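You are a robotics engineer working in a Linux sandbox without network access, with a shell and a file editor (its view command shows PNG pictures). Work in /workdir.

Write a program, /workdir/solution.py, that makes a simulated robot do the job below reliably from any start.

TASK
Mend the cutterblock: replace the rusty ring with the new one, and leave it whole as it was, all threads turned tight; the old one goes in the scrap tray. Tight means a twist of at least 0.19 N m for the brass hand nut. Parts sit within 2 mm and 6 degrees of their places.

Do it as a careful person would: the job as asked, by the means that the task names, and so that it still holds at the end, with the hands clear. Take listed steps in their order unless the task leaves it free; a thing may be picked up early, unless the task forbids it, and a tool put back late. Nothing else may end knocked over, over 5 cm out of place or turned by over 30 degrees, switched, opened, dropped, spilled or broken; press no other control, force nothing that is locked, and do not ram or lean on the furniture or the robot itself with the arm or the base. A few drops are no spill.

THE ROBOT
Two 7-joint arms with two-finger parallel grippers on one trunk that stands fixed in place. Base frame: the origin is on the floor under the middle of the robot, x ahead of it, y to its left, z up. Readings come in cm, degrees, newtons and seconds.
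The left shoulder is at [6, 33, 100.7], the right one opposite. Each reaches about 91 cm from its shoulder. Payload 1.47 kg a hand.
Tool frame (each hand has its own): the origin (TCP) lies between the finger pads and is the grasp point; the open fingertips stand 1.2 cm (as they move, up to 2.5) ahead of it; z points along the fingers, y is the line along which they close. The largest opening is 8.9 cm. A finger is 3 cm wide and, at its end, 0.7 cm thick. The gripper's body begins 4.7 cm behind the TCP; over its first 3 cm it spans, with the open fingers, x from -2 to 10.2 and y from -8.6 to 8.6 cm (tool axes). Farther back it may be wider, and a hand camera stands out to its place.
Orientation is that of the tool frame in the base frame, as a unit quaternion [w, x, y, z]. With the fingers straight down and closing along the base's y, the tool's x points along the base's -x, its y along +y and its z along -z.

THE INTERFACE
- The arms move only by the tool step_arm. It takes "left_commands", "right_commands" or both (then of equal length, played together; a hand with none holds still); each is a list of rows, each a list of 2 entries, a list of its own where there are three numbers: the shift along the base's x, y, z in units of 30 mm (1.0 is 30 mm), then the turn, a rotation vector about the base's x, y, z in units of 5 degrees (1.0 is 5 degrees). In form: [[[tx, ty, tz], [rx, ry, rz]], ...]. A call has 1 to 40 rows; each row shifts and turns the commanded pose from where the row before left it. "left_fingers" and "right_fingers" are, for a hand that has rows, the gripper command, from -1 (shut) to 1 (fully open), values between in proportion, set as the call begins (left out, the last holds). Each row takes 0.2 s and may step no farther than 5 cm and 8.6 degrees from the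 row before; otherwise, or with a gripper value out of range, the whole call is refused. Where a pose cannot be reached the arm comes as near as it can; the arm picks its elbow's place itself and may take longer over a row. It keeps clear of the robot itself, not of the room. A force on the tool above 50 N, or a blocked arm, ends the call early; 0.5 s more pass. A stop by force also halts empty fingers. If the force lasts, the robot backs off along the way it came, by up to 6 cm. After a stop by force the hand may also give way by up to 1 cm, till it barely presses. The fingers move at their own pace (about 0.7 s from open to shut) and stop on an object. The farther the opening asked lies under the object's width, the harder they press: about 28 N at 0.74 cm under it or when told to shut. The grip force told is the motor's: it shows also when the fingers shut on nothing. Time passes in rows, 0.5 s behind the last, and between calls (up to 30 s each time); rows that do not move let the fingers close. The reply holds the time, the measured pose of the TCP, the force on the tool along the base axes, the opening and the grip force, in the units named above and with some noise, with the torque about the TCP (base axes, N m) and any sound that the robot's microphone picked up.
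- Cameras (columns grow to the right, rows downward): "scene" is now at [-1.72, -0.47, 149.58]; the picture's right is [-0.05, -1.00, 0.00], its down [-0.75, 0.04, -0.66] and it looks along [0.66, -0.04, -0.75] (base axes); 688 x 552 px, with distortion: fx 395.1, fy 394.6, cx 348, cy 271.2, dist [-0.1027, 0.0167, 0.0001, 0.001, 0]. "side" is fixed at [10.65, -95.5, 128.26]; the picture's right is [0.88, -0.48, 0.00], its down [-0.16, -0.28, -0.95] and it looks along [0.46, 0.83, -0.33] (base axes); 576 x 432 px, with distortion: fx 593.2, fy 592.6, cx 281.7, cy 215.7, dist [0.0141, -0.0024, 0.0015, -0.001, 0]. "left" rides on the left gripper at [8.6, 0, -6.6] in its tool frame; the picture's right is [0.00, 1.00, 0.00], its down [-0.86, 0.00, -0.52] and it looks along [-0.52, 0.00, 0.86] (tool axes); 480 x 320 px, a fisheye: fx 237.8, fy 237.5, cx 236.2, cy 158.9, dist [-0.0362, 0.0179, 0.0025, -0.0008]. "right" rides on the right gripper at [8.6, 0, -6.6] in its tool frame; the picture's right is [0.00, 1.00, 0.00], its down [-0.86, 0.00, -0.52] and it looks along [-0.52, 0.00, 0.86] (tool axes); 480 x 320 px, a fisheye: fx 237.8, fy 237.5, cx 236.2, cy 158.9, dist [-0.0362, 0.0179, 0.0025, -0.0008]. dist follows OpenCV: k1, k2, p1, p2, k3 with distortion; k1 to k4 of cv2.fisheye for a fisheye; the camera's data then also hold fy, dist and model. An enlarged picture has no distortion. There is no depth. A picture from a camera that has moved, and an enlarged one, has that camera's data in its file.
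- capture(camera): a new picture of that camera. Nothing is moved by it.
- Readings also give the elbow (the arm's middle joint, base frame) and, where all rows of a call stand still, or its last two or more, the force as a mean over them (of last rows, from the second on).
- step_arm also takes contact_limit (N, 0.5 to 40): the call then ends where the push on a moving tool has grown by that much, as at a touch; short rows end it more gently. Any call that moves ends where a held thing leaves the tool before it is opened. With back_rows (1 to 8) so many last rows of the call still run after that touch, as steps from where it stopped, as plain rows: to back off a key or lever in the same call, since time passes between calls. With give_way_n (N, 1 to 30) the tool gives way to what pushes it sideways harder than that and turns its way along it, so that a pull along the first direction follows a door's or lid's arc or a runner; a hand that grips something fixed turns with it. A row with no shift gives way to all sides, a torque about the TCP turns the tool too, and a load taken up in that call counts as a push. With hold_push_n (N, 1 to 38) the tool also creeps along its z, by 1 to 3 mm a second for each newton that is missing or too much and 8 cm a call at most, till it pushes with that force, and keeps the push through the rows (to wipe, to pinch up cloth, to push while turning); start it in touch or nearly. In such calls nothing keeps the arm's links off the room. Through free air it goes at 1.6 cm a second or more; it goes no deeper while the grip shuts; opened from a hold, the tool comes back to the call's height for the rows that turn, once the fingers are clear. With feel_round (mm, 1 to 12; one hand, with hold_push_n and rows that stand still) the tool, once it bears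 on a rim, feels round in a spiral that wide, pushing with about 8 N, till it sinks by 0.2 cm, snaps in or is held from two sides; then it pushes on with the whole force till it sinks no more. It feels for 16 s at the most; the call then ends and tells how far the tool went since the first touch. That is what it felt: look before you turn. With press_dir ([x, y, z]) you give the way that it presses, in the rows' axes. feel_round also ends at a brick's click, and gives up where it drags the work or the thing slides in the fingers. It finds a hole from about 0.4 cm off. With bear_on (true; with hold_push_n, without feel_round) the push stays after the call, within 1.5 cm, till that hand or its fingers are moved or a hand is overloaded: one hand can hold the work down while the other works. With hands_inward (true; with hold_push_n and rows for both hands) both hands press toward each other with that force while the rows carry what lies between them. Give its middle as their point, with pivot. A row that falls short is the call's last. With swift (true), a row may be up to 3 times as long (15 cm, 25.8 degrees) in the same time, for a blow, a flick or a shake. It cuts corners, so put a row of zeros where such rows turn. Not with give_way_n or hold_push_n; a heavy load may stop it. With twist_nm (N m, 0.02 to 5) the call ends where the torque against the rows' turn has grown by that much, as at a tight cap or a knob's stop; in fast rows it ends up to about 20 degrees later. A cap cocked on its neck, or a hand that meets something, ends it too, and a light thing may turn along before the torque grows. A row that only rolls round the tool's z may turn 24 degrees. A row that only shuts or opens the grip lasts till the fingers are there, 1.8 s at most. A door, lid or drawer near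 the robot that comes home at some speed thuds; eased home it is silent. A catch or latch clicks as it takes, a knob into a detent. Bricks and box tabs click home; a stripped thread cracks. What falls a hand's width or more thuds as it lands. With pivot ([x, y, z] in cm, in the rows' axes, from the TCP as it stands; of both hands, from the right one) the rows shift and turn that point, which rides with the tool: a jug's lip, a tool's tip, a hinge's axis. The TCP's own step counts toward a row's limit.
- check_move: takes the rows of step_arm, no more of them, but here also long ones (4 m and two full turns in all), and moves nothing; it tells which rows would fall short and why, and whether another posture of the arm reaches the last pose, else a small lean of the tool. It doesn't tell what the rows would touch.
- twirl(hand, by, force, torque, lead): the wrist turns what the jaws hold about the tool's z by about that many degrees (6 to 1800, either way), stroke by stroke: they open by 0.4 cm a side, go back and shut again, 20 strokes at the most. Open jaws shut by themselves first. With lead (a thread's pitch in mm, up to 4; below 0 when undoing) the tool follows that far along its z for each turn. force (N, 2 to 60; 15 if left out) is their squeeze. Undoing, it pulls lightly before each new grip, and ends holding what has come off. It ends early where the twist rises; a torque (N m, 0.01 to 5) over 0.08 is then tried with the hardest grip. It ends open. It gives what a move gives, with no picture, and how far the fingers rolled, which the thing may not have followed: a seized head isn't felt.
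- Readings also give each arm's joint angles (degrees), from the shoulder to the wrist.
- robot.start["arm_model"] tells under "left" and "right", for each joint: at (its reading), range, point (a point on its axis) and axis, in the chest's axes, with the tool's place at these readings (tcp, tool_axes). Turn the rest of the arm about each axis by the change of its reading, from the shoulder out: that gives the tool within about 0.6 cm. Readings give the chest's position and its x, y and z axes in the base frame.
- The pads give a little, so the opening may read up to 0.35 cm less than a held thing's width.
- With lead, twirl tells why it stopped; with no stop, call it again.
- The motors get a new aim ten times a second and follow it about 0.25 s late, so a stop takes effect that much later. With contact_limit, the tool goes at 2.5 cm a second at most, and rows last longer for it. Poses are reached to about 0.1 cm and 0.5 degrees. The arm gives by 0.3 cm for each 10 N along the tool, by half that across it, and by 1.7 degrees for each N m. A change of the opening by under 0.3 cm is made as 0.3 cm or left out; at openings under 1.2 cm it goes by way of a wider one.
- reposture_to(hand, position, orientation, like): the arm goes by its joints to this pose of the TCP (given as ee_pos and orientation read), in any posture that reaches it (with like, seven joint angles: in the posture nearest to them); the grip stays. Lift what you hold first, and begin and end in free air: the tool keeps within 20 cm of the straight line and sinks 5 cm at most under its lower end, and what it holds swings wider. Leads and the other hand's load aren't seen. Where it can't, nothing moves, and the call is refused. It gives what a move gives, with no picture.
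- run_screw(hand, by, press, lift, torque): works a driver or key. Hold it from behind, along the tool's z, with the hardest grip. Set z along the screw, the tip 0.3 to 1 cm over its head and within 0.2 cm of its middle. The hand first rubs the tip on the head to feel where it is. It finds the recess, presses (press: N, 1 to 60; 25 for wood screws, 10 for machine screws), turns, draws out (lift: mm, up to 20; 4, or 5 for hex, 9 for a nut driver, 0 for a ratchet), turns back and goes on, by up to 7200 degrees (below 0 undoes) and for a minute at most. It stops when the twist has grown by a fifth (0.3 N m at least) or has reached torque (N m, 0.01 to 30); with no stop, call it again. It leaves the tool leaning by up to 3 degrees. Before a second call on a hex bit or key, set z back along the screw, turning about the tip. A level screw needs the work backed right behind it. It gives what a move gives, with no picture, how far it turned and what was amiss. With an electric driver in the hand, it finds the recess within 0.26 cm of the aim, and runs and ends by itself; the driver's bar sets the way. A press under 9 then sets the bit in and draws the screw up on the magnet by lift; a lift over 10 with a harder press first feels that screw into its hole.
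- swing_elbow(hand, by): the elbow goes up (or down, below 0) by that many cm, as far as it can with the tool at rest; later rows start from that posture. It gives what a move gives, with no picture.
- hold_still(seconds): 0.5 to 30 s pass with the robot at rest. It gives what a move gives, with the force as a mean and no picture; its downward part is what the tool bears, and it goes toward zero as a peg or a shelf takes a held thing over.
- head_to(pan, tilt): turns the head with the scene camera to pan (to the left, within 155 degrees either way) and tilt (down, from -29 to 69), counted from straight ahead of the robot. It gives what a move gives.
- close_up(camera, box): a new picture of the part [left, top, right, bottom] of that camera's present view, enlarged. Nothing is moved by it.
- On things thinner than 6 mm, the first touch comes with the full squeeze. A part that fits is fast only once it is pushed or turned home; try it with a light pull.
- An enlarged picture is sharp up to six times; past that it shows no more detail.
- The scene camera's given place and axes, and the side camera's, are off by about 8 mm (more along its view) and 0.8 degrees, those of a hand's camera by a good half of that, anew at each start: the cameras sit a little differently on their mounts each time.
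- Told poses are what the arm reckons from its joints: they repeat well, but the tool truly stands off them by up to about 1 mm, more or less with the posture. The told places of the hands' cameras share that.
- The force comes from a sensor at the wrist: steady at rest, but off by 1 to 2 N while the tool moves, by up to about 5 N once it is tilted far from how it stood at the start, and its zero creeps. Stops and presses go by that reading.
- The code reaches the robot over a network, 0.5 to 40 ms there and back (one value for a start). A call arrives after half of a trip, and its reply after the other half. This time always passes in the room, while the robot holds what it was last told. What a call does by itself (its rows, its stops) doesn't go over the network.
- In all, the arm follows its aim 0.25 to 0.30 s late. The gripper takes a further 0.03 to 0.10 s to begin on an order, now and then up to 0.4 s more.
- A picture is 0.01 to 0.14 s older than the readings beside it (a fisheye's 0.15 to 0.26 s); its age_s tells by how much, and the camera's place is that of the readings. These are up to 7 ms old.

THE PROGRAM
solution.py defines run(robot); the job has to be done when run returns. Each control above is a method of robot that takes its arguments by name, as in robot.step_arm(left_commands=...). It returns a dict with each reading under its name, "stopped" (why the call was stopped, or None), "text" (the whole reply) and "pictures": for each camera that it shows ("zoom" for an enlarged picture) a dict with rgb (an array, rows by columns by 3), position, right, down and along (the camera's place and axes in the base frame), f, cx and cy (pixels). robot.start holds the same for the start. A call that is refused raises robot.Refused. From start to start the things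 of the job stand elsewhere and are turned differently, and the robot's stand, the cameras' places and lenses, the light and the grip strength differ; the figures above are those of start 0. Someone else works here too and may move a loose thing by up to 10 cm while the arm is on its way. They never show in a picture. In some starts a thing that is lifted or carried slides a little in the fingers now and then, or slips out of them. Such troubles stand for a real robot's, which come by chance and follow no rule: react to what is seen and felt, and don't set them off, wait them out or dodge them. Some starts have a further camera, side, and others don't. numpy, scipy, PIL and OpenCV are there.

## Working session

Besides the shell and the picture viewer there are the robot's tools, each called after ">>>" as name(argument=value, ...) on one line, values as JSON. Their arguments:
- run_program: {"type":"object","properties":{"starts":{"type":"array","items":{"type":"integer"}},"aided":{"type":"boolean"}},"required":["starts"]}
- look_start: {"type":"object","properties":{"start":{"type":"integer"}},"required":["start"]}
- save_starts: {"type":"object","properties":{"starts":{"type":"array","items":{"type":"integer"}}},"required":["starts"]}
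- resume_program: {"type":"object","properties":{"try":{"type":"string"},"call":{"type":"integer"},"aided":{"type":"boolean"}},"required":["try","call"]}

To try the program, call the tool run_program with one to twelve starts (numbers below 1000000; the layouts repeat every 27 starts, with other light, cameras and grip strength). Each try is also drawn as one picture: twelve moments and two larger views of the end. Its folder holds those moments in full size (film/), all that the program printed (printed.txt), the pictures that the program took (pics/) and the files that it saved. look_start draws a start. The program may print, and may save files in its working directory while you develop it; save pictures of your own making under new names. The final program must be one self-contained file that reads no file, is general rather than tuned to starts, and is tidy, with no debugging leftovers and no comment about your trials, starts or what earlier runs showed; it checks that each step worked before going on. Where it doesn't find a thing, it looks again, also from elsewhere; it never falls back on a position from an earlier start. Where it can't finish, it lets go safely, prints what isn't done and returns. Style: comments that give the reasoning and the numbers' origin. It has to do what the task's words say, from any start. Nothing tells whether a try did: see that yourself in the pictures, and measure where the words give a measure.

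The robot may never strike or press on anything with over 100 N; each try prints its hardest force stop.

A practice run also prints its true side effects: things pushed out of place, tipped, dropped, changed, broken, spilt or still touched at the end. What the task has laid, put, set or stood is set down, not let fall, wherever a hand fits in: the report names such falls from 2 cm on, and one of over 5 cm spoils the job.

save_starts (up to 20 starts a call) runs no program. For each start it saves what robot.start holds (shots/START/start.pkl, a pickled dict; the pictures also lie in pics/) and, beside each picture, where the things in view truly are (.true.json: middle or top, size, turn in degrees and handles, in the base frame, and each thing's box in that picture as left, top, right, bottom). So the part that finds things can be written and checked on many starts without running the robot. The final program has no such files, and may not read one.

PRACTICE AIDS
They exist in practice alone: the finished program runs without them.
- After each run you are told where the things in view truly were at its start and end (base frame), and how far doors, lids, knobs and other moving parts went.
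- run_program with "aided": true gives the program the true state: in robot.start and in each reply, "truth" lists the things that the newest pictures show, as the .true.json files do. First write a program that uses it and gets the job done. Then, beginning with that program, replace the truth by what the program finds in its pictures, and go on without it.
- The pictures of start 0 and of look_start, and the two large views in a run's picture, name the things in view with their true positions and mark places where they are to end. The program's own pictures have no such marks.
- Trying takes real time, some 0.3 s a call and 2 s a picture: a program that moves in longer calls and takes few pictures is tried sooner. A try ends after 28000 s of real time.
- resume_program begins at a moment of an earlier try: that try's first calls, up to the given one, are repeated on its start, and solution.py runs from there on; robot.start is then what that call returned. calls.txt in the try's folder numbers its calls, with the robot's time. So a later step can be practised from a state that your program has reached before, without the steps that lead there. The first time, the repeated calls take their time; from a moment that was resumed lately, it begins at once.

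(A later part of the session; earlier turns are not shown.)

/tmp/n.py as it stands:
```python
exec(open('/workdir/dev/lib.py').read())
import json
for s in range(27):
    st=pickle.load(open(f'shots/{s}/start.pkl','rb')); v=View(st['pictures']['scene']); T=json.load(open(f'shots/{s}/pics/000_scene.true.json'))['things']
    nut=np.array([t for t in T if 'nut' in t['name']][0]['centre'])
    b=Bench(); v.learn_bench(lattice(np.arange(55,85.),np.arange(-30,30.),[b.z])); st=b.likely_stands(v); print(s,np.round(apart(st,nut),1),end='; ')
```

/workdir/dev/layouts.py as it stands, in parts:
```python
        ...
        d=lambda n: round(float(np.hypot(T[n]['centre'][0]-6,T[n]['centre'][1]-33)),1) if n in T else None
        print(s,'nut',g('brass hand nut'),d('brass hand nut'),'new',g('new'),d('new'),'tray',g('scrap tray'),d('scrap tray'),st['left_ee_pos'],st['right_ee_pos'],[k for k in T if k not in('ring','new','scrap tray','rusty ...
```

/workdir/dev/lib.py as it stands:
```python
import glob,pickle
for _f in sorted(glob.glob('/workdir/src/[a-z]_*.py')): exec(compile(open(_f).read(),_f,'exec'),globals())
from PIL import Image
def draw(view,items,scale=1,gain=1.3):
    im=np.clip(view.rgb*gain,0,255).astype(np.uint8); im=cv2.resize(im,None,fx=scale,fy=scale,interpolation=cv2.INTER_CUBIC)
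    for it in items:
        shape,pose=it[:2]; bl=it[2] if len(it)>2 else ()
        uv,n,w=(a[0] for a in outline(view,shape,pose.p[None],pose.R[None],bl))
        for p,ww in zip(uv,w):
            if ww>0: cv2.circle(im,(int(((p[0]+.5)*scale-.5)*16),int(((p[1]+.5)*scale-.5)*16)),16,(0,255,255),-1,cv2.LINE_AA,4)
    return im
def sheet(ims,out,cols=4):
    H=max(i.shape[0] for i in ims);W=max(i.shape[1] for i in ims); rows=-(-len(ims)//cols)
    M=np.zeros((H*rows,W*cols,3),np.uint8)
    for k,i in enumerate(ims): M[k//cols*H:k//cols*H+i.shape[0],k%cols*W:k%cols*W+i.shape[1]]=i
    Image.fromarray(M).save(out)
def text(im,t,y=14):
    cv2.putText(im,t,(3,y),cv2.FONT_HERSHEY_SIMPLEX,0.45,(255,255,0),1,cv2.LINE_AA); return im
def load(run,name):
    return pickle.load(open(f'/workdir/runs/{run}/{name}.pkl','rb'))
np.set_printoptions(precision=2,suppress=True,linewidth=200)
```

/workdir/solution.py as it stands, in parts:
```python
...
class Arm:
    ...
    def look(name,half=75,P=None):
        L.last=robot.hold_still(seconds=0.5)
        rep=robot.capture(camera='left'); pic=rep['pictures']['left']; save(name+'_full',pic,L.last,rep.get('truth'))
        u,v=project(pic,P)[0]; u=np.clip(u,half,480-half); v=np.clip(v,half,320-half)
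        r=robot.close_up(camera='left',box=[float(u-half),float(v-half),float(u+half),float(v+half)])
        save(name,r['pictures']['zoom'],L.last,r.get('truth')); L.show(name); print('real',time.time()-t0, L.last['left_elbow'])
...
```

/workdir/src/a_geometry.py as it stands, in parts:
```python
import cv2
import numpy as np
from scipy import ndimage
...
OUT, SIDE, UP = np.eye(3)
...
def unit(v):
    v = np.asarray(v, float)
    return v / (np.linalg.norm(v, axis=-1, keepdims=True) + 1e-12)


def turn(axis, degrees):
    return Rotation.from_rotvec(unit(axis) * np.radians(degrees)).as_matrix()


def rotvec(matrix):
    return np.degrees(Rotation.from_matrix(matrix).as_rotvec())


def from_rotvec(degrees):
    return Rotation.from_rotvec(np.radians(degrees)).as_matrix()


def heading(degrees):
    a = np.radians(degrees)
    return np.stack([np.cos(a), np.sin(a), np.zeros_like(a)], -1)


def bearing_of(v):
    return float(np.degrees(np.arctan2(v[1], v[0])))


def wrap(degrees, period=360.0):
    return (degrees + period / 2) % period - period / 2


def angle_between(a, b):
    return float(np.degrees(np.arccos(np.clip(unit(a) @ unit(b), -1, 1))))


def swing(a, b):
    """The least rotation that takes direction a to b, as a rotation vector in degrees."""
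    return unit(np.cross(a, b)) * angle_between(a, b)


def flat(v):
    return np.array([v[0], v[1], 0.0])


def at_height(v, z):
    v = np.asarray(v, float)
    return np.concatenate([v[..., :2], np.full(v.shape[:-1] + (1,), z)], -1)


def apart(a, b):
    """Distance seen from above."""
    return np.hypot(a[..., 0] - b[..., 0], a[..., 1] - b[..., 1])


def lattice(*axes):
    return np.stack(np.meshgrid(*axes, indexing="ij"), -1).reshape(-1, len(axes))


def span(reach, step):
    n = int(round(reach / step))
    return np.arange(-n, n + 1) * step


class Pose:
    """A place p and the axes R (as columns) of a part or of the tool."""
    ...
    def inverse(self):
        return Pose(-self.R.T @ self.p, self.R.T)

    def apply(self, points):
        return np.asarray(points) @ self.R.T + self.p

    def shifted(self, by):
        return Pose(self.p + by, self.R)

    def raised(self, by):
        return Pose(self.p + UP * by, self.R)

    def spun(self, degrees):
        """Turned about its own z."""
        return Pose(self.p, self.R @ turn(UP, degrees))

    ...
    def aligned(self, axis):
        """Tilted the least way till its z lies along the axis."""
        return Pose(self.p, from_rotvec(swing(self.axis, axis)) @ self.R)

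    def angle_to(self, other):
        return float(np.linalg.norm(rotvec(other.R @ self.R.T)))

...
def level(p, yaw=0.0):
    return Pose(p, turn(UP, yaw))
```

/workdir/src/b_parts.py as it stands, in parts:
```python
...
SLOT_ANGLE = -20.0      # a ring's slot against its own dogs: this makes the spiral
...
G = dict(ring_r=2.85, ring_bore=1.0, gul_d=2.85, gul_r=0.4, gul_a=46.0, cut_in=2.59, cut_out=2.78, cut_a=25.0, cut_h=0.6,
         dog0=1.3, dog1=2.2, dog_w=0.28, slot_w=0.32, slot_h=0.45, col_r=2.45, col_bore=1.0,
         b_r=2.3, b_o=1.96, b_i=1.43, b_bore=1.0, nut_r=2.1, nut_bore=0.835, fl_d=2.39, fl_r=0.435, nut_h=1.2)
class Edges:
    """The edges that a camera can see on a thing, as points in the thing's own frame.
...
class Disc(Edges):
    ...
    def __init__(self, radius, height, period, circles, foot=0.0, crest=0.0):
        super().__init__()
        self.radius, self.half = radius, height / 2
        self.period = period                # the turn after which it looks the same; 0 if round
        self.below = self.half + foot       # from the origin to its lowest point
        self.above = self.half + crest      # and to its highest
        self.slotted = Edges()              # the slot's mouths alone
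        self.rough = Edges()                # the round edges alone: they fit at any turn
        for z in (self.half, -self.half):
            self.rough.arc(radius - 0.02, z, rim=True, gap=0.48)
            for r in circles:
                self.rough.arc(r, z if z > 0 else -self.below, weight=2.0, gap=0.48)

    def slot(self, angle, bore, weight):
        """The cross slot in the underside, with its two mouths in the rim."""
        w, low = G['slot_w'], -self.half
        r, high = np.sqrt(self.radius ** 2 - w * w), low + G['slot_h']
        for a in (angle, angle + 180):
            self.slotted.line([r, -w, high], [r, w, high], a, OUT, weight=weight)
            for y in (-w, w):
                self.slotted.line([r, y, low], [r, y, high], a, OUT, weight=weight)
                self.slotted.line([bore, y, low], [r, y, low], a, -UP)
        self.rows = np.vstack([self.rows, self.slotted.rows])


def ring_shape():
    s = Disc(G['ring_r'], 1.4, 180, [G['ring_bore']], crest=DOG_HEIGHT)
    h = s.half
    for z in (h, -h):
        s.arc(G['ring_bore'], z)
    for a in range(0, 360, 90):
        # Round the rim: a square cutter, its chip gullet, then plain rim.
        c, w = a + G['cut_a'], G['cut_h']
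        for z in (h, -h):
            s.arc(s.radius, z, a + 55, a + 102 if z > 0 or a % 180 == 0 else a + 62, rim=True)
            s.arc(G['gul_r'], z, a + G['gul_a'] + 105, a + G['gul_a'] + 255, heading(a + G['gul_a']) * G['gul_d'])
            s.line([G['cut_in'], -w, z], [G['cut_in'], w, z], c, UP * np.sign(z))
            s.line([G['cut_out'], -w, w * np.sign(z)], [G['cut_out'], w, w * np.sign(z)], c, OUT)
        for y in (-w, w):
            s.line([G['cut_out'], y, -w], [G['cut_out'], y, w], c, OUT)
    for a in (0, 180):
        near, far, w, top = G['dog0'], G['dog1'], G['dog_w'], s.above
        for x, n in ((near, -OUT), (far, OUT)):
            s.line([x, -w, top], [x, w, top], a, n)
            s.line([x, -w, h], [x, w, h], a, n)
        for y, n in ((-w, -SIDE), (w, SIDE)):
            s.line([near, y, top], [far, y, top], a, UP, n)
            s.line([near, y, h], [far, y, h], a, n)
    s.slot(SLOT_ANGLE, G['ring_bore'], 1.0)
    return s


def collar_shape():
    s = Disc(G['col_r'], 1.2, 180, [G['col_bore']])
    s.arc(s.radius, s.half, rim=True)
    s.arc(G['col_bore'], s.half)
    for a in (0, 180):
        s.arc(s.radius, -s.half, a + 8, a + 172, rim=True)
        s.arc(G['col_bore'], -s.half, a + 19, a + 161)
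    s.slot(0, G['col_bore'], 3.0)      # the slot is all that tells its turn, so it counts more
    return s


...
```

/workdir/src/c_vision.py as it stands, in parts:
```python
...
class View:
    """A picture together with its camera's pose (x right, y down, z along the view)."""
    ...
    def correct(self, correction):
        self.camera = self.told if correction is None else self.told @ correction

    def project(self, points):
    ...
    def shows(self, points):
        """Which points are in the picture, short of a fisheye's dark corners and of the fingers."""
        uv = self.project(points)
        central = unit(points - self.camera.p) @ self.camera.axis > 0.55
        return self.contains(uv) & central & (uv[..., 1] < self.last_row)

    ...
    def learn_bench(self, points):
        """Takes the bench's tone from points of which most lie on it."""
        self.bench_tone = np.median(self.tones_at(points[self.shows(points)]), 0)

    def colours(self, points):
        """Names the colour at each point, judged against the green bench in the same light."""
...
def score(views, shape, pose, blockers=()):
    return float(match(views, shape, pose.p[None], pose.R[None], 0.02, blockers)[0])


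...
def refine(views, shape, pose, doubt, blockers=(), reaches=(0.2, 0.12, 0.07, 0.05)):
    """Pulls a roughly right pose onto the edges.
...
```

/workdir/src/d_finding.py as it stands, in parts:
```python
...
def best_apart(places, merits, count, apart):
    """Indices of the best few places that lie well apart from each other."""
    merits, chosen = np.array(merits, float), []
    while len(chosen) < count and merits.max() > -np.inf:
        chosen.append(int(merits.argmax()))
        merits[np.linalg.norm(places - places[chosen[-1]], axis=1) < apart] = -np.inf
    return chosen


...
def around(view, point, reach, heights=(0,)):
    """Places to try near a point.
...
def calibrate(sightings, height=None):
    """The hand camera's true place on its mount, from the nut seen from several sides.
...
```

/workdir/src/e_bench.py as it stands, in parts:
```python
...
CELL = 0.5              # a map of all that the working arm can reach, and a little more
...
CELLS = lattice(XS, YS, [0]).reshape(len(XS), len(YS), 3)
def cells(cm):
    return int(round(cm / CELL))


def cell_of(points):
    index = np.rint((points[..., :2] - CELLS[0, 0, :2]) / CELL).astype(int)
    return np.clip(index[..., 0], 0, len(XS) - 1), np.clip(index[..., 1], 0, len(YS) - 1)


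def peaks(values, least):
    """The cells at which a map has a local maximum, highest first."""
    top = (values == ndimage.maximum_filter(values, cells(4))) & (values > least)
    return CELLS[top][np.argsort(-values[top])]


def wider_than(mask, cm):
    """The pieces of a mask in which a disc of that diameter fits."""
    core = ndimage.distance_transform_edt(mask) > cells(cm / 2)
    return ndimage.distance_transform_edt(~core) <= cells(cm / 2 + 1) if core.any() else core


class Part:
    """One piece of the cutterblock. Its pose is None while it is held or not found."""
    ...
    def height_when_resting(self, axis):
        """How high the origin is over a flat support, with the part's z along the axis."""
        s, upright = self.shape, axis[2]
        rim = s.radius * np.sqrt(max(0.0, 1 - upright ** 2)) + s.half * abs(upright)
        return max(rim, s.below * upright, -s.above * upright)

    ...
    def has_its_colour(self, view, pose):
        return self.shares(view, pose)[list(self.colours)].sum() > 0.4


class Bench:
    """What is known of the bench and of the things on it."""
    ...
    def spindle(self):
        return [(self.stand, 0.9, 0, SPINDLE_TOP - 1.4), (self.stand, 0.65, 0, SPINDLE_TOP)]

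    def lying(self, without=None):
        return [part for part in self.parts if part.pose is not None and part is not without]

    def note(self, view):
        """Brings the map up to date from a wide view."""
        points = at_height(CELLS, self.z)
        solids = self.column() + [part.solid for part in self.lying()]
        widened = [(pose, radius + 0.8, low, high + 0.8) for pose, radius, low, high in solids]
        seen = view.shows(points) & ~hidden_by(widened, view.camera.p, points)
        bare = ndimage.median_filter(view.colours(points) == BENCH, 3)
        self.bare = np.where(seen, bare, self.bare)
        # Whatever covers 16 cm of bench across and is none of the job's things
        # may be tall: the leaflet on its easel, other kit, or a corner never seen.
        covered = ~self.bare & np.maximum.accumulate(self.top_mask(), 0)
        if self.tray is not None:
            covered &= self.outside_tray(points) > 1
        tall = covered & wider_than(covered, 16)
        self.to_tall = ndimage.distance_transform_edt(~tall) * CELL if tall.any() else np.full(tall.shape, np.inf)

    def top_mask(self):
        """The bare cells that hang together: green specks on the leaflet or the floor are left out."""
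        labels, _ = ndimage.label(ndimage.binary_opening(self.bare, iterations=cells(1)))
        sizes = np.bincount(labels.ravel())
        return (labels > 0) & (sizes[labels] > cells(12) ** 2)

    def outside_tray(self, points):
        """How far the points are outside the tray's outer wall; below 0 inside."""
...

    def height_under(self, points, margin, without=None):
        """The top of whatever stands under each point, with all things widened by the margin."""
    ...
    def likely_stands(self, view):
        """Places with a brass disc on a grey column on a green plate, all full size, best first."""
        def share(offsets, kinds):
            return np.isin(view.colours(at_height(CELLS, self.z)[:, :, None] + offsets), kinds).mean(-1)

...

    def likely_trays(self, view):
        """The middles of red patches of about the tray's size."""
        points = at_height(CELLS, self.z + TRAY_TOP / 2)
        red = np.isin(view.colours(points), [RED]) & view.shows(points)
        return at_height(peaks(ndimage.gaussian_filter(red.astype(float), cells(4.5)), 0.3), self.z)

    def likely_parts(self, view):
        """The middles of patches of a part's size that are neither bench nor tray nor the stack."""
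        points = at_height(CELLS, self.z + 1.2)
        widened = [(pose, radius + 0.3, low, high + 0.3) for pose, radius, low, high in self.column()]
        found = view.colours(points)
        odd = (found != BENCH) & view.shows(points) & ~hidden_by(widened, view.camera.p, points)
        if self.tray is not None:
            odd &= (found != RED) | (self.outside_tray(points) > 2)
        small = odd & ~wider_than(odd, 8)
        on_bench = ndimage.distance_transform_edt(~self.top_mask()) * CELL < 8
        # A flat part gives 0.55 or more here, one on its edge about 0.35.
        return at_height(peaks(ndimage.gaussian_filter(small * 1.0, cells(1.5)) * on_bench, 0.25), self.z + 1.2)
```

```bash
cd /workdir; python3 - <<'E'
s=open('/workdir/src/e_bench.py').read()
i=s.index("        def share(offsets"); j=s.index("    def likely_trays")
s=s[:i]+'''        points = at_height(CELLS, self.z)

        def share(offsets, kind):
            return (view.colours(points[:, :, None] + offsets) == kind).mean(-1)

        circle = heading(np.arange(0, 360, 45.0))
        across = unit(np.cross(view.camera.axis, UP))
        nut = np.vstack([circle * 1.6 + UP * NUT_TOP, circle * 1.6 + UP * (NUT_TOP - 1)])
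        beside_nut = lattice([-3.5, 3.5], [NUT_TOP - 1, NUT_TOP]) @ [across, UP]
        column = lattice([-2, 0, 2], [3, 5, 7, 9]) @ [across, UP]
        beside_column = lattice([-4.5, 4.5], [-2, 1, 4]) @ [across, UP]
        merit = ((share(nut, BRASS) - share(beside_nut, BRASS)) * view.shows(points)
                 * np.maximum(share(column, GREY) + share(beside_column, BENCH) - 1, 0))
        return at_height(peaks(ndimage.gaussian_filter(merit, 1), 0.15), self.z)

'''+s[j:]
i=s.index("        small = odd & ~wider_than")
s=s[:i]+'''        large = wider_than(odd, 8)
        # A flat part gives 0.55 or more here, one on its edge about 0.35, the corner of a large thing less.
        merit = (ndimage.gaussian_filter((odd & ~large) * 1.0, cells(1.5))
                 - ndimage.gaussian_filter(large * 1.0, cells(3)))
        on_bench = ndimage.distance_transform_edt(~self.top_mask()) * CELL < 8
        return at_height(peaks(merit * on_bench, 0.25), self.z + 1.2)
'''
open('/workdir/src/e_bench.py','w').write(s)
E
python3 /tmp/m.py; python3 /tmp/n.py
```

```text
3 stand 2 [ 1.  -0.5] tray 1 [ 1.2 -0.5] [ 0.55 -0.77] 0 0.95 parts 11 [68.8 47.2  0.9 39.4 64.7 39.4 17.6 42.5 28.3 30.  31. ] t 2.8
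    plate 0.5 [-0.05 -0.22  0.  ] 0.85 parts [39.4 36.2] tray [1.7 2.5] [-0.33 -0.31] 1 0.95
10 stand 4 [3.  1.5] tray 1 [2.2 0.6] [1.61 0.72] 0 0.97 parts 9 [22.9 62.8 38.2  2.1 23.5 21.2 46.6 20.5 24.4] t 1.9
    plate 0.3 [ 0.12 -0.15  0.  ] 0.86 parts [22.5  0.1 21.1 16.1] tray [1.2 0.6] [-0.1   0.23] 1 0.99
16 stand 4 [1.5 0. ] tray 1 [ 1.  -0.3] [ 0.4  -0.28] -1 0.97 parts 6 [55.6  0.8 37.7 37.7 15.2 14.9] t 3.9
    plate -0.0 [ 0.05 -0.3   0.  ] 0.78 parts [21.  19.   0.5] tray [3.5 1.7] [ 1.07 -0.66] -90 0.91
12 stand 2 [2.5 1.5] tray 1 [2.1 0.5] [1.46 0.97] 0 0.94 parts 22 [56.9 55.4  1.1 64.4 58.  73.2 75.6 58.3 58.8 58.7 58.6 58.5 58.4 58.4 58.5 58.3 54.4 65.1 33.6 27.6 11.7 25.8] t 2.6
    plate -2.7 [ 0.01 -0.07  0.  ] 0.74 parts [ 0.  28.3] 
21 stand 2 [0.5 0. ] tray 1 [ 0.3 -0.2] [-0.48 -0.56] 0 0.99 parts 5 [ 0.5 48.5 44.1 29.9 47.2] t 1.5
    plate 1.9 [ 0.02 -0.03  0.  ] 0.84 parts [31.1] tray [ 1.3 -0.2] [-0.03  0.27] 0 0.99
25 stand 2 [-0.5  1. ] tray 1 [0.2 1.2] [-0.56  1.55] 0 0.93 parts 8 [57.  42.5  0.9 25.  26.7 34.  14.3 21.5] t 1.8
    plate 0.6 [-0.03 -0.28  0.  ] 0.81 parts [ 0.3 24.1] tray [0.7 2.2] [-0.01 -0.22] 0 0.96
9 stand 2 [ 0.5 -1. ] tray 1 [ 1.2 -1.2] [ 0.54 -1.02] 1 0.91 parts 9 [29.2 36.1  1.2 23.1 58.2 29.8 20.9 20.7 26. ] t 1.4
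    plate -0.2 [ 0.06 -0.04  0.  ] 0.84 parts [29.2  0.1 29.2] tray [2.2 2.8] [-0.35  0.28] -1 0.99
22 stand 3 [1.5 0.5] tray 1 [ 1.6 -0.1] [ 1.25 -0.13] 0 0.98 parts 6 [28.1 43.   1.2 57.1 21.9 28.4] t 1.8
    plate 2.4 [ 0.06 -0.01  0.  ] 0.81 parts [ 0.4 18.6] tray [-1.4  3.9] [-0.15  1.63] -1 0.75
2 stand 2 [ 0.5 -0.5] tray 1 [ 0.5 -0.8] [-0.   -0.59] -1 0.95 parts 6 [ 0.6 36.5 38.9 28.2 14.3 22.8] t 2.0
    plate 2.2 [ 0.08 -0.12  0.  ] 0.83 parts [0.8] 
14 stand 3 [-0.5  0. ] tray 1 [-0.4 -0.2] [-1.21 -0.17] 0 0.95 parts 8 [27.7 57.9 36.5  1.3 20.7 27.1 16.1 14.5] t 1.3
    plate -0.1 [ 0.08 -0.15  0.  ] 0.8 parts [28.2  0.1 28.2] tray [2.1 1.8] [-0.26 -0.08] -1 0.99
0 [4.3]; 1 [ 2.1 40.4 55.5 43.8 45.4]; 2 [ 0.7 25.9]; 3 [1.6]; 4 [ 1.8 44.2]; 5 [1.1]; 6 [ 2.1 35.8]; 7 [2.1]; 8 [ 1.5 44.4]; 9 [1.]; 10 [ 3.4 42.3]; 11 [1.4]; 12 [ 2.9 48.8]; 13 [1.1]; 14 [ 1.1 42.1]; 15 [1.5]; 16 [ 2.  56.1 47.9 52.4 47.4 44.3]; 17 [ 2.1 30.9]; 18 [1.6]; 19 [1.1]; 20 [1.]; 21 [ 0.5 28.3]; 22 [1.6]; 23 [3.6]; 24 [1.1]; 25 [ 1.6 33.6]; 26 [ 0.7 29.4]; 
```

```bash
cd /workdir; python3 - <<'E'
s=open('/workdir/src/e_bench.py').read()
s=s.replace('''    """The cells at which a map has a local maximum, highest first."""
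    top = (values == ndimage.maximum_filter(values, cells(4))) & (values > least)
    return CELLS[top][np.argsort(-values[top])]
''','''    """The cells at which a map has its highest local maxima, best first."""
    top = (values == ndimage.maximum_filter(values, cells(4))) & (values > least)
    return CELLS[top][best_apart(CELLS[top], values[top], 12, 3)]
''')
open('/workdir/src/e_bench.py','w').write(s)
s=open('/workdir/src/d_finding.py').read()
s=s.replace("while len(chosen) < count and merits.max() > -np.inf:","while len(chosen) < count and np.isfinite(merits).any():")
open('/workdir/src/d_finding.py','w').write(s)
E
cat > src/f_arm.py <<'E'

# ---------------------------------------------------------------- the arm

DOWN = np.diag([-1.0, 1.0, -1.0])       # fingers straight down, closing along y
FULLY_OPEN = 8.9
# The winding is the wrist's roll, counted from where the hand camera is nearest
# to the shoulder. The last joint's ends lie near 0 and 360, give or take 30 with the elbow.
WINDINGS = (40.0, 320.0)


class Trouble(Exception):
    """A step didn't work, but may after a fresh look."""


class Stuck(Exception):
    """There is no way on."""


def tips_ahead(opening):
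    """How far the fingertips stand ahead of the TCP: they swing forward as they close."""
    return float(np.interp(opening, [0, 2, 4, 4.6, 5.4, 6.5, 7.5, 8.9],
                           [2.45, 2.54, 2.42, 2.36, 2.26, 2.02, 1.76, 1.23]))


def hand_points(opening, tips):
    """Points all over the hand, in its tool frame; close together on the fingers."""
    width = np.linspace(-1.5, 1.5, 7)
    # A finger's thickness grows from its tip back to the knuckle.
    finger = [(tips, 0.7), (tips - 0.6, 0.75), (tips - 1.2, 0.8), (tips - 2, 0.9), (-2, 1.1),
              (-3.5, 1.4), (-5, 1.9), (-8.5, 4.6)]
    points = [lattice(width, [side * opening / 2, side * (opening / 2 + thick)], [z])
              for z, thick in finger for side in (-1, 1)]
    body = np.linspace(-5.2, 5.2, 7)
    points += [lattice([-2.2, 0, 2.2], body, [-4.7]), lattice([-3.8, 3.8], body, [-9, -12, -15]),
               lattice([-5.5], [-2.5, 0, 2.5], [-8, -13]),
               lattice([5, 7, 9, 10.8], [-2, 0, 2], [-5.5, -11])]       # the camera and its bracket
    return np.vstack(points)


class Arm:
    """One arm. Every move starts from the measured pose, so no errors add up."""

    def __init__(self, robot, side):
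        self.robot, self.side = robot, side
        start = robot.start
        first_joint = start["arm_model"][side]["point"][0]
        self.shoulder = start["chest position"] + np.dot(first_joint, start["chest axes"])
        self.read(start)

    def read(self, reply):
        w, x, y, z = reply[self.side + "_orientation"]
        self.pose = Pose(reply[self.side + "_ee_pos"], Rotation.from_quat([x, y, z, w]).as_matrix())
        self.force = np.array(reply[self.side + "_ft_force"])
        self.torque = np.array(reply[self.side + "_wrist_torque"])
        self.width = reply[self.side + "_gripper_width"]
        self.stopped = reply["stopped"]

    def azimuth(self, point):
        return bearing_of(point - self.shoulder)

    def stance(self, pose):
        """A pose as place, lean (rotation vector) and winding: going straight in these spares the wrist."""
        lean = swing(-UP, pose.axis)
        yaw = bearing_of(from_rotvec(-lean) @ -pose.R[:, 0])
        return np.r_[pose.p, lean, (yaw - self.azimuth(pose.p)) % 360]

    def posed(self, p, winding, lean=(0, 0, 0)):
        return Pose(p, from_rotvec(lean) @ turn(UP, self.azimuth(p) + winding) @ DOWN)

    @property
    def winding(self):
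        return self.stance(self.pose)[6]

    def wrist(self, pose):
        """The wrist's centre: by the arm model 24.7 cm behind the TCP and 7.6 toward the shoulder."""
        inward = flat(self.shoulder - pose.p)
        return pose.p - 24.7 * pose.axis + 7.6 * unit(inward - (inward @ pose.axis) * pose.axis)

    def reaches(self, pose, spare=0.5):
        """The stretched arm has its wrist 64.3 cm from the shoulder."""
        return np.linalg.norm(self.wrist(pose) - self.shoulder) < 64.3 - spare

    def underside(self, pose):
        """Points under the wrist and the forearm (6 cm in radius), the arm taken as stretched."""
        wrist = self.wrist(pose)
        spine = [pose.p - 20 * pose.axis] + [wrist + unit(self.shoulder - wrist) * d for d in (0, 7, 14)]
        bowl = np.vstack([heading(np.arange(0, 360, 60.0)) * 5 - UP * 3.5, -UP * 6])
        return (np.array(spine)[:, None] + bowl).reshape(-1, 3)

    def between(self, start, end, step=3.5, degrees=8.0):
        """Poses from start (left out) to end, at most step and degrees apart."""
        a, b = self.stance(start), self.stance(end)
        count = max(1, int(np.ceil(np.linalg.norm(end.p - start.p) / step)))
        while True:
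            stances = np.linspace(a, b, count + 1)
            poses = [self.posed(s[:3], s[6], s[3:6]) for s in stances]
            widest = max(p.angle_to(q) for p, q in zip(poses, poses[1:]))
            if widest <= degrees and abs(b[6] - a[6]) / count < 90:
                return poses[1:]
            count = max(count + 1, int(np.ceil(count * widest / degrees)))

    @staticmethod
    def rows(poses):
        return [[list((b.p - a.p) / 3), list(rotvec(b.R @ a.R.T) / 5)] for a, b in zip(poses, poses[1:])]

    def play(self, poses, opening=None, **options):
        """Runs the tool through the poses, one in each row; False if something stopped it."""
        rows = self.rows([self.pose] + poses)
        if opening is not None:
            options[self.side + "_fingers"] = float(np.clip(2 * opening / FULLY_OPEN - 1, -1, 1))
        for i in range(0, len(rows), 40):
            self.read(self.robot.step_arm(**{self.side + "_commands": rows[i:i + 40]}, **options))
            if self.stopped:
                return False
        return True

    def could_play(self, poses):
        """Asks the robot whether it can follow these poses; they may lie far apart."""
        rows = self.rows([self.pose] + poses)
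        return "would fall short" not in " ".join(self.robot.check_move(**{self.side + "_commands": rows}))

    def go(self, *corners, opening=None, step=3.5):
        """A move through free air; a still row at each corner keeps the arm from cutting it."""
        poses = [self.pose]
        for corner in corners:
            poses += self.between(poses[-1], corner, step) + [corner]
        if not self.play(poses[1:], opening):
            raise Trouble("a move was stopped: " + self.stopped)
        if np.linalg.norm(self.pose.p - corners[-1].p) > 0.6 or self.pose.angle_to(corners[-1]) > 3:
            raise Trouble("the arm fell short")

    def feel(self, end, step=0.12, limit=5.0):
        """Moves till the tool meets something; True if it did. Short rows make a gentle touch."""
        return not self.play(self.between(self.pose, end, step), contact_limit=limit)

    def roll(self, degrees, rate=24.0, rise=0.0, **options):
        """Rolls a tool that points down, anticlockwise from above; False if something stopped it."""
        count = int(np.ceil(abs(degrees) / rate))
        shares = np.arange(1, count + 1) / count
        return self.play([self.pose.spun(-degrees * s).raised(rise * s) for s in shares], **options)

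    def grip(self, opening):
        self.play([self.pose], opening)

    def rest(self):
        self.read(self.robot.hold_still(seconds=0.5))


class Eye:
    """The camera on the working hand."""

    def __init__(self, robot, arm):
        self.robot, self.arm = robot, arm
        self.lens = View(robot.start["pictures"][arm.side])
        self.on_tool = arm.pose.inverse() @ self.lens.told
        self.mount = Pose(np.zeros(3))      # how its true place differs from the told one
        self.bench_tone = np.zeros(3)

    def camera(self, tool):
        return tool @ self.on_tool @ self.mount

    def aim(self):
        """Lets the arm come to rest: a picture is up to 0.26 s older than its readings."""
        self.arm.rest()
        self.lens.camera = self.camera(self.arm.pose)

    def wide(self, bench, loaded=False):
        """The whole picture, which also brings the bench's map up to date."""
        self.aim()
        view = View(self.robot.capture(camera=self.arm.side)["pictures"][self.arm.side], self.mount)
        view.last_row = view.project(self.arm.pose.apply([3.3 if loaded else 1.8, 0, 3.0]))[1]
        view.learn_bench(at_height(CELLS, bench.z)[bench.top_mask()])
        self.bench_tone = view.bench_tone
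        bench.note(view)
        return view

    def close(self, points, margin):
        """An enlarged picture of the points with margin cm round them."""
        self.aim()
        height, width = self.lens.rgb.shape[:2]
        uv = self.lens.project(np.reshape(points, (-1, 1, 3)) + margin * np.vstack([np.eye(3), -np.eye(3)]))
        low, high = uv.min((0, 1)), uv.max((0, 1))
        half = np.clip((high - low).max() / 2, width / 12, height / 2)     # sharp up to six times
        middle = np.clip((low + high) / 2, half, [width - half, height - half])
        box = [float(v) for v in (*(middle - half), *(middle + half))]
        view = View(self.robot.close_up(camera=self.arm.side, box=box)["pictures"]["zoom"], self.mount)
        view.bench_tone = self.bench_tone
        return view
E
cat > src/g_plans.py <<'E'

# ---------------------------------------------------------------- planning

MOST_LEAN = 56.0        # beyond this the hand's body comes down on the bench
FINGER_ROOM = 1.3       # the jaws open this much wider than the part
UNDER_TIPS = 0.25       # the fingertips end this far above a part's underside


def grip_lean(grip):
    """The angle from the fingers to a held part's axis: 0 is square from the top face,
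    180 square from the underside, and above 0 the camera is on the top face's side."""
    return float(np.degrees(np.arctan2(grip.axis[0], -grip.axis[2])))


class Planner:
    """Chooses grasps, places and ways at which the hand keeps clear of all that is known."""

    def __init__(self, arm, bench):
        self.arm, self.bench = arm, bench

    @staticmethod
    def outline_of_hand(part, grip=None, opened=True):
        """The hand's points round a part; with a grip, also those of the part that it holds."""
        width = 2 * part.shape.radius
        points = hand_points(width + FINGER_ROOM * opened, tips_ahead(width))
        if grip is None:
            return points
        rim = heading(np.arange(0, 360, 20.0)) * part.shape.radius
        return np.vstack([points, grip.apply(np.vstack([rim - UP * part.shape.below, rim + UP * part.shape.above]))])

    def clearance(self, tool, hand, margin, without=None):
        points = np.vstack([tool.apply(hand), self.arm.underside(tool)])
        return float((points[:, 2] - self.bench.height_under(points, margin, without)).min())

    def clear_above(self, tool, hand, least=0.0):
        """The pose raised till the hand can move sideways there: 1 cm over all within 1.5 cm."""
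        return tool.raised(max(least, 1.0 - self.clearance(tool, hand, 1.5)))

    def way(self, end, hand):
        """Corners of the lowest clear way to a pose: up, across and down. None if there is none."""
        start = self.arm.pose
        first, last = self.clear_above(start, hand), self.clear_above(end, hand)
        extras = lattice(*[[0, 3, 6, 9, 12, 15, 19]] * 2)
        for a, b in extras[np.argsort(extras.sum(1), kind="stable")]:
            a, b = first.raised(a), last.raised(b)
            if self.arm.reaches(a, 0) and self.arm.reaches(b, 0) and all(
                    self.arm.reaches(pose, 0) and self.clearance(pose, hand, 1.4) > 0.8
                    for pose in self.arm.between(a, b, 2.0, 15)):
                return [a, b, end]
        return None

    def can_get_to(self, tool, hover, hand):
        corners = self.arm.reaches(hover) and self.way(hover, hand)
        if not corners:
            return False
        poses = [self.arm.pose]
        for corner in corners + [tool]:
            poses += self.arm.between(poses[-1], corner, 8.0, 20)
        return self.arm.could_play(poses[1:])

    def effort(self, tool):
        """A cost for an awkward pose, or None beyond the arm. It leans best away from its shoulder."""
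        stance = self.arm.stance(tool)
        lean = np.linalg.norm(stance[3:6])
        if lean > MOST_LEAN or not WINDINGS[0] - 1 < stance[6] < WINDINGS[1] + 1 or not self.arm.reaches(tool):
            return None
        inward = (1 - unit(flat(tool.axis)) @ heading(self.arm.azimuth(tool.p))) / 2
        return abs(stance[6] - self.arm.winding) / 40 + 0.3 * lean * inward ** 2

    def grips(self, part, lean):
        """Where a part may sit in the hand at that lean, each with a cost.

        Leaning fingers have a low corner; taking the part nearer to that
        corner keeps it off the bench.
        """
        shape = part.shape
        on_edge = 45 < part.pose.tilt < 135
        depth = 1.0 if on_edge else min(shape.half, shape.below - UNDER_TIPS)
        low_side = -np.sign(wrap(lean, 180))
        for shift in (0,) if on_edge or low_side == 0 else (0, 0.6, 0.95, 1.25):
            place = [low_side * shift, 0, tips_ahead(2 * shape.radius) - min(depth, 1.55 - shift)]
            yield 5 * shift, Pose(place, turn(SIDE, -lean) @ DOWN)

    def grasp(self, part, wanted, either_face=False):
        """The tool pose to take a part in, as near to the wanted lean as can be, and the pose over it."""
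        # Start from the level diameter: a part on its edge can be taken only across that.
        level_line = np.cross(part.pose.axis, UP)
        first = bearing_of(level_line @ part.pose.R) - 90 if np.linalg.norm(level_line) > 0.1 else 0
        options = []
        for lean in range(-175, 185, 5):
            miss = abs(wrap(lean - wanted, 180 if either_face else 360))
            # The camera looks at the grasp point under 45 degrees and has to see one of the faces.
            if abs(np.cos(np.radians(lean - 45))) < 0.4:
                continue
            for cost, grip in self.grips(part, lean):
                for spin in first + np.arange(0, 360, 10):
                    tool = part.pose.spun(spin) @ grip.inverse()
                    effort = self.effort(tool) if tool.axis[2] < -0.5 else None
                    if effort is not None:
                        total = miss + cost + effort + part.shape.awkward(spin)
                        options += [(total, 0.8, tool, grip), (total + 4, 0.25, tool, grip)]
        hand, asked = self.outline_of_hand(part), 0
        for _, margin, tool, grip in sorted(options, key=lambda option: option[0]):
            if self.clearance(tool, hand, margin, part) > 0.13:
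                hover = self.clear_above(tool, hand, 3.5)
                if self.can_get_to(tool, hover, hand):
                    return tool, hover
                asked += 1
                if asked > 60:
                    break
        raise Trouble("no way to take hold of the " + part.name)

    def placings(self, part, grip, spot, rests):
        """Tool poses that set a held part down on the spot, with its axis at one of the given tilts."""
        hand = self.outline_of_hand(part)
        options = []
        for rest, winding in lattice(rests, np.arange(0, 360, 15)):
            upright = self.arm.posed(spot, winding) @ grip
            axis = unit(flat(upright.axis)) if rest == 90 else UP * np.cos(np.radians(rest))
            pose = Pose(spot + UP * part.height_when_resting(axis), upright.aligned(axis).R)
            tool = pose @ grip.inverse()
            effort = self.effort(tool)
            if effort is not None:
                # A part on its edge should face sideways: the arm can lean to both sides of it.
                options.append((rest + effort + 20 * abs(axis @ heading(self.arm.azimuth(spot))), tool))
        tools = [tool for _, tool in sorted(options, key=lambda option: option[0])]
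        return (tool for tool in tools if self.clearance(tool, hand, 0.5) > 0.05)

    def spots(self, room_wanted):
        """Free places on the bench, best first: roomy, near the stand and in easy reach."""
        room = self.bench.room()
        reach = apart(CELLS, self.arm.shoulder)
        # The hand reaches straight down to 71 cm; a thing that is shifted a little should stay within that.
        merit = (np.minimum(room, room_wanted) - 0.12 * apart(CELLS, self.bench.stand.p)
                 - 0.5 * np.maximum(reach - 62, 0))
        good = (room > 6) & (reach > 48) & (reach < 69)
        return at_height(CELLS[good][best_apart(CELLS[good], merit[good], 6, 6)], self.bench.z)
E
python3 - <<'E'
s=open('/workdir/src/b_parts.py').read()
s=s.replace('''    def slot(self, angle''','''    def awkward(self, yaw):
        """A cost for taking it with the hand's camera at that angle from its x axis."""
        angle, period, cost = self.best_hold
        return cost * abs(wrap(yaw - angle, period)) / (period / 2)

    def slot(self, angle''')
s=s.replace('''        self.slotted = Edges()  ''','''        self.best_hold = (0, 360, 0)        # see awkward
        self.slotted = Edges()  ''')
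s=s.replace('''    s.slot(SLOT_ANGLE, G['ring_bore'], 1.0)
''','''    s.slot(SLOT_ANGLE, G['ring_bore'], 1.0)
    s.best_hold = (-10, 90, 4)          # the jaws on plain rim, off the cutters
''')
s=s.replace('''so it counts more
''','''so it counts more
    s.best_hold = (0, 180, 8)           # the slot toward the camera
''')
open('/workdir/src/b_parts.py','w').write(s)
E
```

```text
(no output)
```

```bash
cd /workdir; python3 - <<'E'
s=open('/workdir/src/a_geometry.py').read()
i=s.index('def turn('); j=s.index('def heading')
s=s[:i]+'''def from_rotvec(degrees):
    return cv2.Rodrigues(np.radians(np.asarray(degrees, float)))[0]


def rotvec(matrix):
    return np.degrees(cv2.Rodrigues(matrix)[0].ravel())


def turn(axis, degrees):
    return from_rotvec(unit(axis) * degrees)


'''+s[j:]
open('/workdir/src/a_geometry.py','w').write(s)
s=open('/workdir/src/g_plans.py').read()
i=s.index('    def grasp('); j=s.index('    def placings')
s=s[:i]+'''    def grasps(self, part, lean):
        """The tool poses that take a part at that lean, best first; those with little room come last."""
        # Start from the level diameter: a part on its edge can be taken only across that.
        level_line = np.cross(part.pose.axis, UP)
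        first = bearing_of(level_line @ part.pose.R) - 90 if np.linalg.norm(level_line) > 0.1 else 0
        options = []
        for cost, grip in self.grips(part, lean):
            for spin in first + np.arange(0, 360, 10):
                tool = part.pose.spun(spin) @ grip.inverse()
                effort = self.effort(tool)
                if effort is not None:
                    options.append((cost + effort + part.shape.awkward(spin), tool))
        tools = [tool for _, tool in sorted(options, key=lambda option: option[0])]
        hand = self.outline_of_hand(part)
        return (tool for margin in (0.8, 0.25) for tool in tools if self.clearance(tool, hand, margin, part) > 0.13)

    def grasp(self, part, wanted, either_face):
        """The tool pose to take a part in, as near to the wanted lean as can be, and the pose over it."""
        # The camera looks at the grasp point under 45 degrees and has to see one of the faces.
        leans = [lean for lean in range(-175, 185, 5) if abs(np.cos(np.radians(lean - 45))) > 0.4]
        hand = self.outline_of_hand(part)
        for lean in sorted(leans, key=lambda lean: abs(wrap(lean - wanted - 1, 180 if either_face else 360))):
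            for tool in islice(self.grasps(part, lean), 8):
                hover = self.clear_above(tool, hand, 3.5)
                if self.can_get_to(tool, hover, hand):
                    return tool, hover
        raise Trouble("no way to take hold of the " + part.name)

'''+s[j:]
s=s.replace('''        stance = self.arm.stance(tool)
        lean = np.linalg.norm(stance[3:6])
        if lean > MOST_LEAN or not WINDINGS[0] - 1 < stance[6] < WINDINGS[1] + 1 or not self.arm.reaches(tool):
            return None
''','''        lean = 180 - tool.tilt
        if lean > MOST_LEAN or not self.arm.reaches(tool):
            return None
        winding = self.arm.stance(tool)[6]
        if not WINDINGS[0] <= winding <= WINDINGS[1]:
            return None
''').replace("return abs(stance[6] - self.arm.winding) / 40","return abs(winding - self.arm.winding) / 40")
open('/workdir/src/g_plans.py','w').write(s)
s=open('/workdir/src/f_arm.py').read()
s=s.replace('''        self.stopped = reply["stopped"]
''','''        self.stopped = reply["stopped"]
        self.winding = self.stance(self.pose)[6]
''').replace('''    @property
    def winding(self):
        return self.stance(self.pose)[6]

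''','')
open('/workdir/src/f_arm.py','w').write(s)
s=open('/workdir/src/a_geometry.py').read()
s=s.replace("import cv2\n","from itertools import islice\n\nimport cv2\n")
open('/workdir/src/a_geometry.py','w').write(s)
E
cat > src/h_looking.py <<'E'

# ---------------------------------------------------------------- moving about and looking

GOOD_FIT = 0.55         # the right pose of a part scores 0.7 to 1, a wrong one up to about 0.5
UPRIGHT = np.eye(3)[None]
# Axes about 20 degrees apart, for a part that leans on something or stands on its edge.
ASKEW = np.array([turn(heading(a), tilt) for tilt in (18, 36, 54, 72, 90)
                  for a in np.linspace(0, 360 if tilt < 90 else 180, int(8 + tilt / 9), endpoint=False)])


class Worker:
    """The left arm with its camera: moves clear of things, and finds them."""

    def __init__(self, robot):
        self.robot = robot
        self.arm = Arm(robot, "left")
        self.eye = Eye(robot, self.arm)
        self.bench = Bench()
        self.plan = Planner(self.arm, self.bench)
        self.held = None        # the part in the jaws,
        self.grip = None        # and its pose in the tool frame

    def hand(self):
        if self.held:
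            return self.plan.outline_of_hand(self.held, self.grip, opened=False)
        return hand_points(self.arm.width, tips_ahead(self.arm.width))

    def jaws_hold(self, part):
        """The pads give, and flutes and gullets make a part narrower, by up to 0.3 cm."""
        return -0.4 < self.arm.width - 2 * part.shape.radius < 0.25

    def check_hold(self):
        if self.held and not self.jaws_hold(self.held):
            part, self.held = self.held, None
            part.last_seen = self.arm.pose.p
            raise Trouble("the " + part.name + " slipped out of the fingers")

    def go(self, *corners, **options):
        try:
            self.arm.go(*corners, **options)
        finally:
            self.check_hold()

    def feel(self, end, **options):
        touched = self.arm.feel(end, **options)
        self.check_hold()
        return touched

    def travel(self, end, opening=None):
        hand = self.hand()
        if opening is not None:
            hand = np.vstack([hand, hand_points(opening, tips_ahead(opening))])
        corners = self.plan.way(end, hand)
        if corners is None:
            raise Trouble("there is no clear way for the hand")
        self.go(*corners, opening=opening)

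    def overlook(self, point, winding):
        """A pose from which the camera has the point in the middle of its picture, or as nearly as it reaches.

        A load is kept lower, in case it slips.
        """
        height = self.bench.z + (19 if self.held else 27)
        # The camera is 8.6 cm behind the TCP and 6.6 above; its free view centres 22 degrees from the vertical.
        ahead = 0.4 * (height + 6.6 - point[2]) - 8.6
        offset = flat(point - ahead * heading(self.arm.azimuth(point) + winding) - self.arm.shoulder)
        offset *= np.clip(np.linalg.norm(offset), 45, 64) / np.linalg.norm(offset)
        return self.arm.posed(at_height(self.arm.shoulder + offset, height), winding)

    def sweep(self, places):
        """Wide views: first of the given places, to which the caller may add, then of the whole bench."""
        everywhere = [self.bench.stand.p + (x, y, 0) for x, y in
                      ((-5, 0), (-8, -18), (8, -18), (-8, -38), (5, 0), (-8, 18), (8, 18), (-5, 36))]
        windings = [50, 310] if self.arm.winding < 180 else [310, 50]
        for n in range(len(everywhere) + 3):
            if places or everywhere:
                view_from = self.overlook((places or everywhere).pop(0), windings[n % 2])
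                self.travel(self.plan.clear_above(view_from, self.hand()), None if self.held else FULLY_OPEN)
                yield self.eye.wide(self.bench, loaded=bool(self.held))

    def on_spindle(self, point):
        return apart(point, self.bench.stand.p) < 1.5

    def seat(self, part):
        """The height of a part's origin when it sits on the base."""
        base = self.bench.base
        return base.pose.p[2] + base.shape.half + part.shape.below

    def blockers(self, part, point):
        if self.on_spindle(point):
            return self.bench.spindle()
        return self.bench.column() + [other.solid for other in self.bench.lying(part)]

    def accept(self, part, view, pose, quality):
        """Takes a fitted pose as the part's, if it is good, has the part's colour and is no other part's."""
        twin = any(other.shape is part.shape and np.linalg.norm(other.pose.p - pose.p) < 1
                   for other in self.bench.lying(part))
        if quality < GOOD_FIT or twin or not part.has_its_colour(view, pose):
            return False
        # One picture tells distance only by size. Most parts rest squarely on
        # something known, and that tells it better, if the edges agree.
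        axis = min((UP, -UP, unit(flat(pose.axis) + 1e-6)), key=lambda a: angle_between(a, pose.axis))
        in_tray = self.bench.tray is not None and self.bench.outside_tray(pose.p) < 0
        height = (self.seat(part) if self.on_spindle(pose.p)
                  else self.bench.z + TRAY_FLOOR * in_tray + part.height_when_resting(axis))
        sight = pose.p - view.camera.p
        if abs(height - pose.p[2]) < 0.017 * np.linalg.norm(sight) and angle_between(axis, pose.axis) < 8:
            resting = Pose(pose.p + sight * (height - pose.p[2]) / sight[2], pose.aligned(axis).R)
            blockers = self.blockers(part, pose.p)
            if axis[2]:
                resting = refine([view], part.shape, resting, ON_A_PLANE, blockers, (0.07, 0.05))
            if score([view], part.shape, resting, blockers) > quality - 0.08:
                pose = resting
        part.pose, part.last_seen = pose, pose.p
        return True

    def inspect(self, part):
        """A close look at a part from where the hand is; True if it is about where it was."""
        view = self.eye.close(part.pose.p, part.shape.radius + 1.2)
        places, step = around(view, part.pose.p, 1.1, (-0.5, 0, 0.5))
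        found = fit([view], part.shape, places, step, part.pose.R[None], ANYHOW, self.blockers(part, part.pose.p),
                    either_face=not self.on_spindle(part.pose.p) and part.shape is not BEARING)
        return self.accept(part, view, *found)

    def examine(self, part, place):
        """An enlarged look at a patch on the bench; True if it is the part, lying any way up."""
        view = self.eye.close(place, 5)
        blockers = self.blockers(part, place)
        places, step = around(view, place, 2.4, (-0.5, 0.8))
        found = fit([view], part.shape, places, step, UPRIGHT, ANYHOW, blockers, either_face=True)
        if found[1] < 0.8:
            places, step = around(view, place, 2.1, (1.0,))
            found = max(found, fit([view], part.shape, places, step, ASKEW, ANYHOW, blockers, either_face=True),
                        key=lambda f: f[1])
        return self.accept(part, view, *found)

    def over_stack(self):
        return self.arm.posed(self.bench.stand.p + UP * (NUT_TOP + 4), np.clip(self.arm.winding, *WINDINGS))

    def find_on_spindle(self, part):
        """Looks for a part at all heights on the spindle: it may have fallen back onto it."""
        self.travel(self.plan.clear_above(self.over_stack(), self.hand()), FULLY_OPEN)
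        heights = np.arange(self.seat(part), self.bench.z + SPINDLE_TOP + 1.5, 0.25)
        view = self.eye.close([at_height(self.bench.stand.p, z) for z in heights[[0, -1]]], part.shape.radius + 0.5)
        places = flat(self.bench.stand.p) + lattice(span(0.3, 0.15), span(0.3, 0.15), heights)
        axes = np.vstack([UPRIGHT, ASKEW[:10]])
        pose, quality = fit([view], part.shape, places, 0.2, axes, ANYHOW, self.bench.spindle(), either_face=True)
        return pose.p[2] > heights[0] - 0.5 and self.accept(part, view, pose, quality)

    def find(self, part):
        """Looks for a part that is not where it was: there first, then all over the bench."""
        part.pose = None
        if apart(part.last_seen, self.bench.stand.p) < 4 and self.find_on_spindle(part):
            return
        for view in self.sweep([at_height(part.last_seen, self.bench.z)]):
            def unlikely(place):
                taken = any(apart(place, other.pose.p) < 1.5 for other in self.bench.lying())
                return apart(place, part.last_seen) + 40 * taken

            if any(self.examine(part, place) for place in sorted(self.bench.likely_parts(view), key=unlikely)[:3]):
                return
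        if not self.find_on_spindle(part):
            raise Stuck("the " + part.name + " is nowhere to be seen on the bench")

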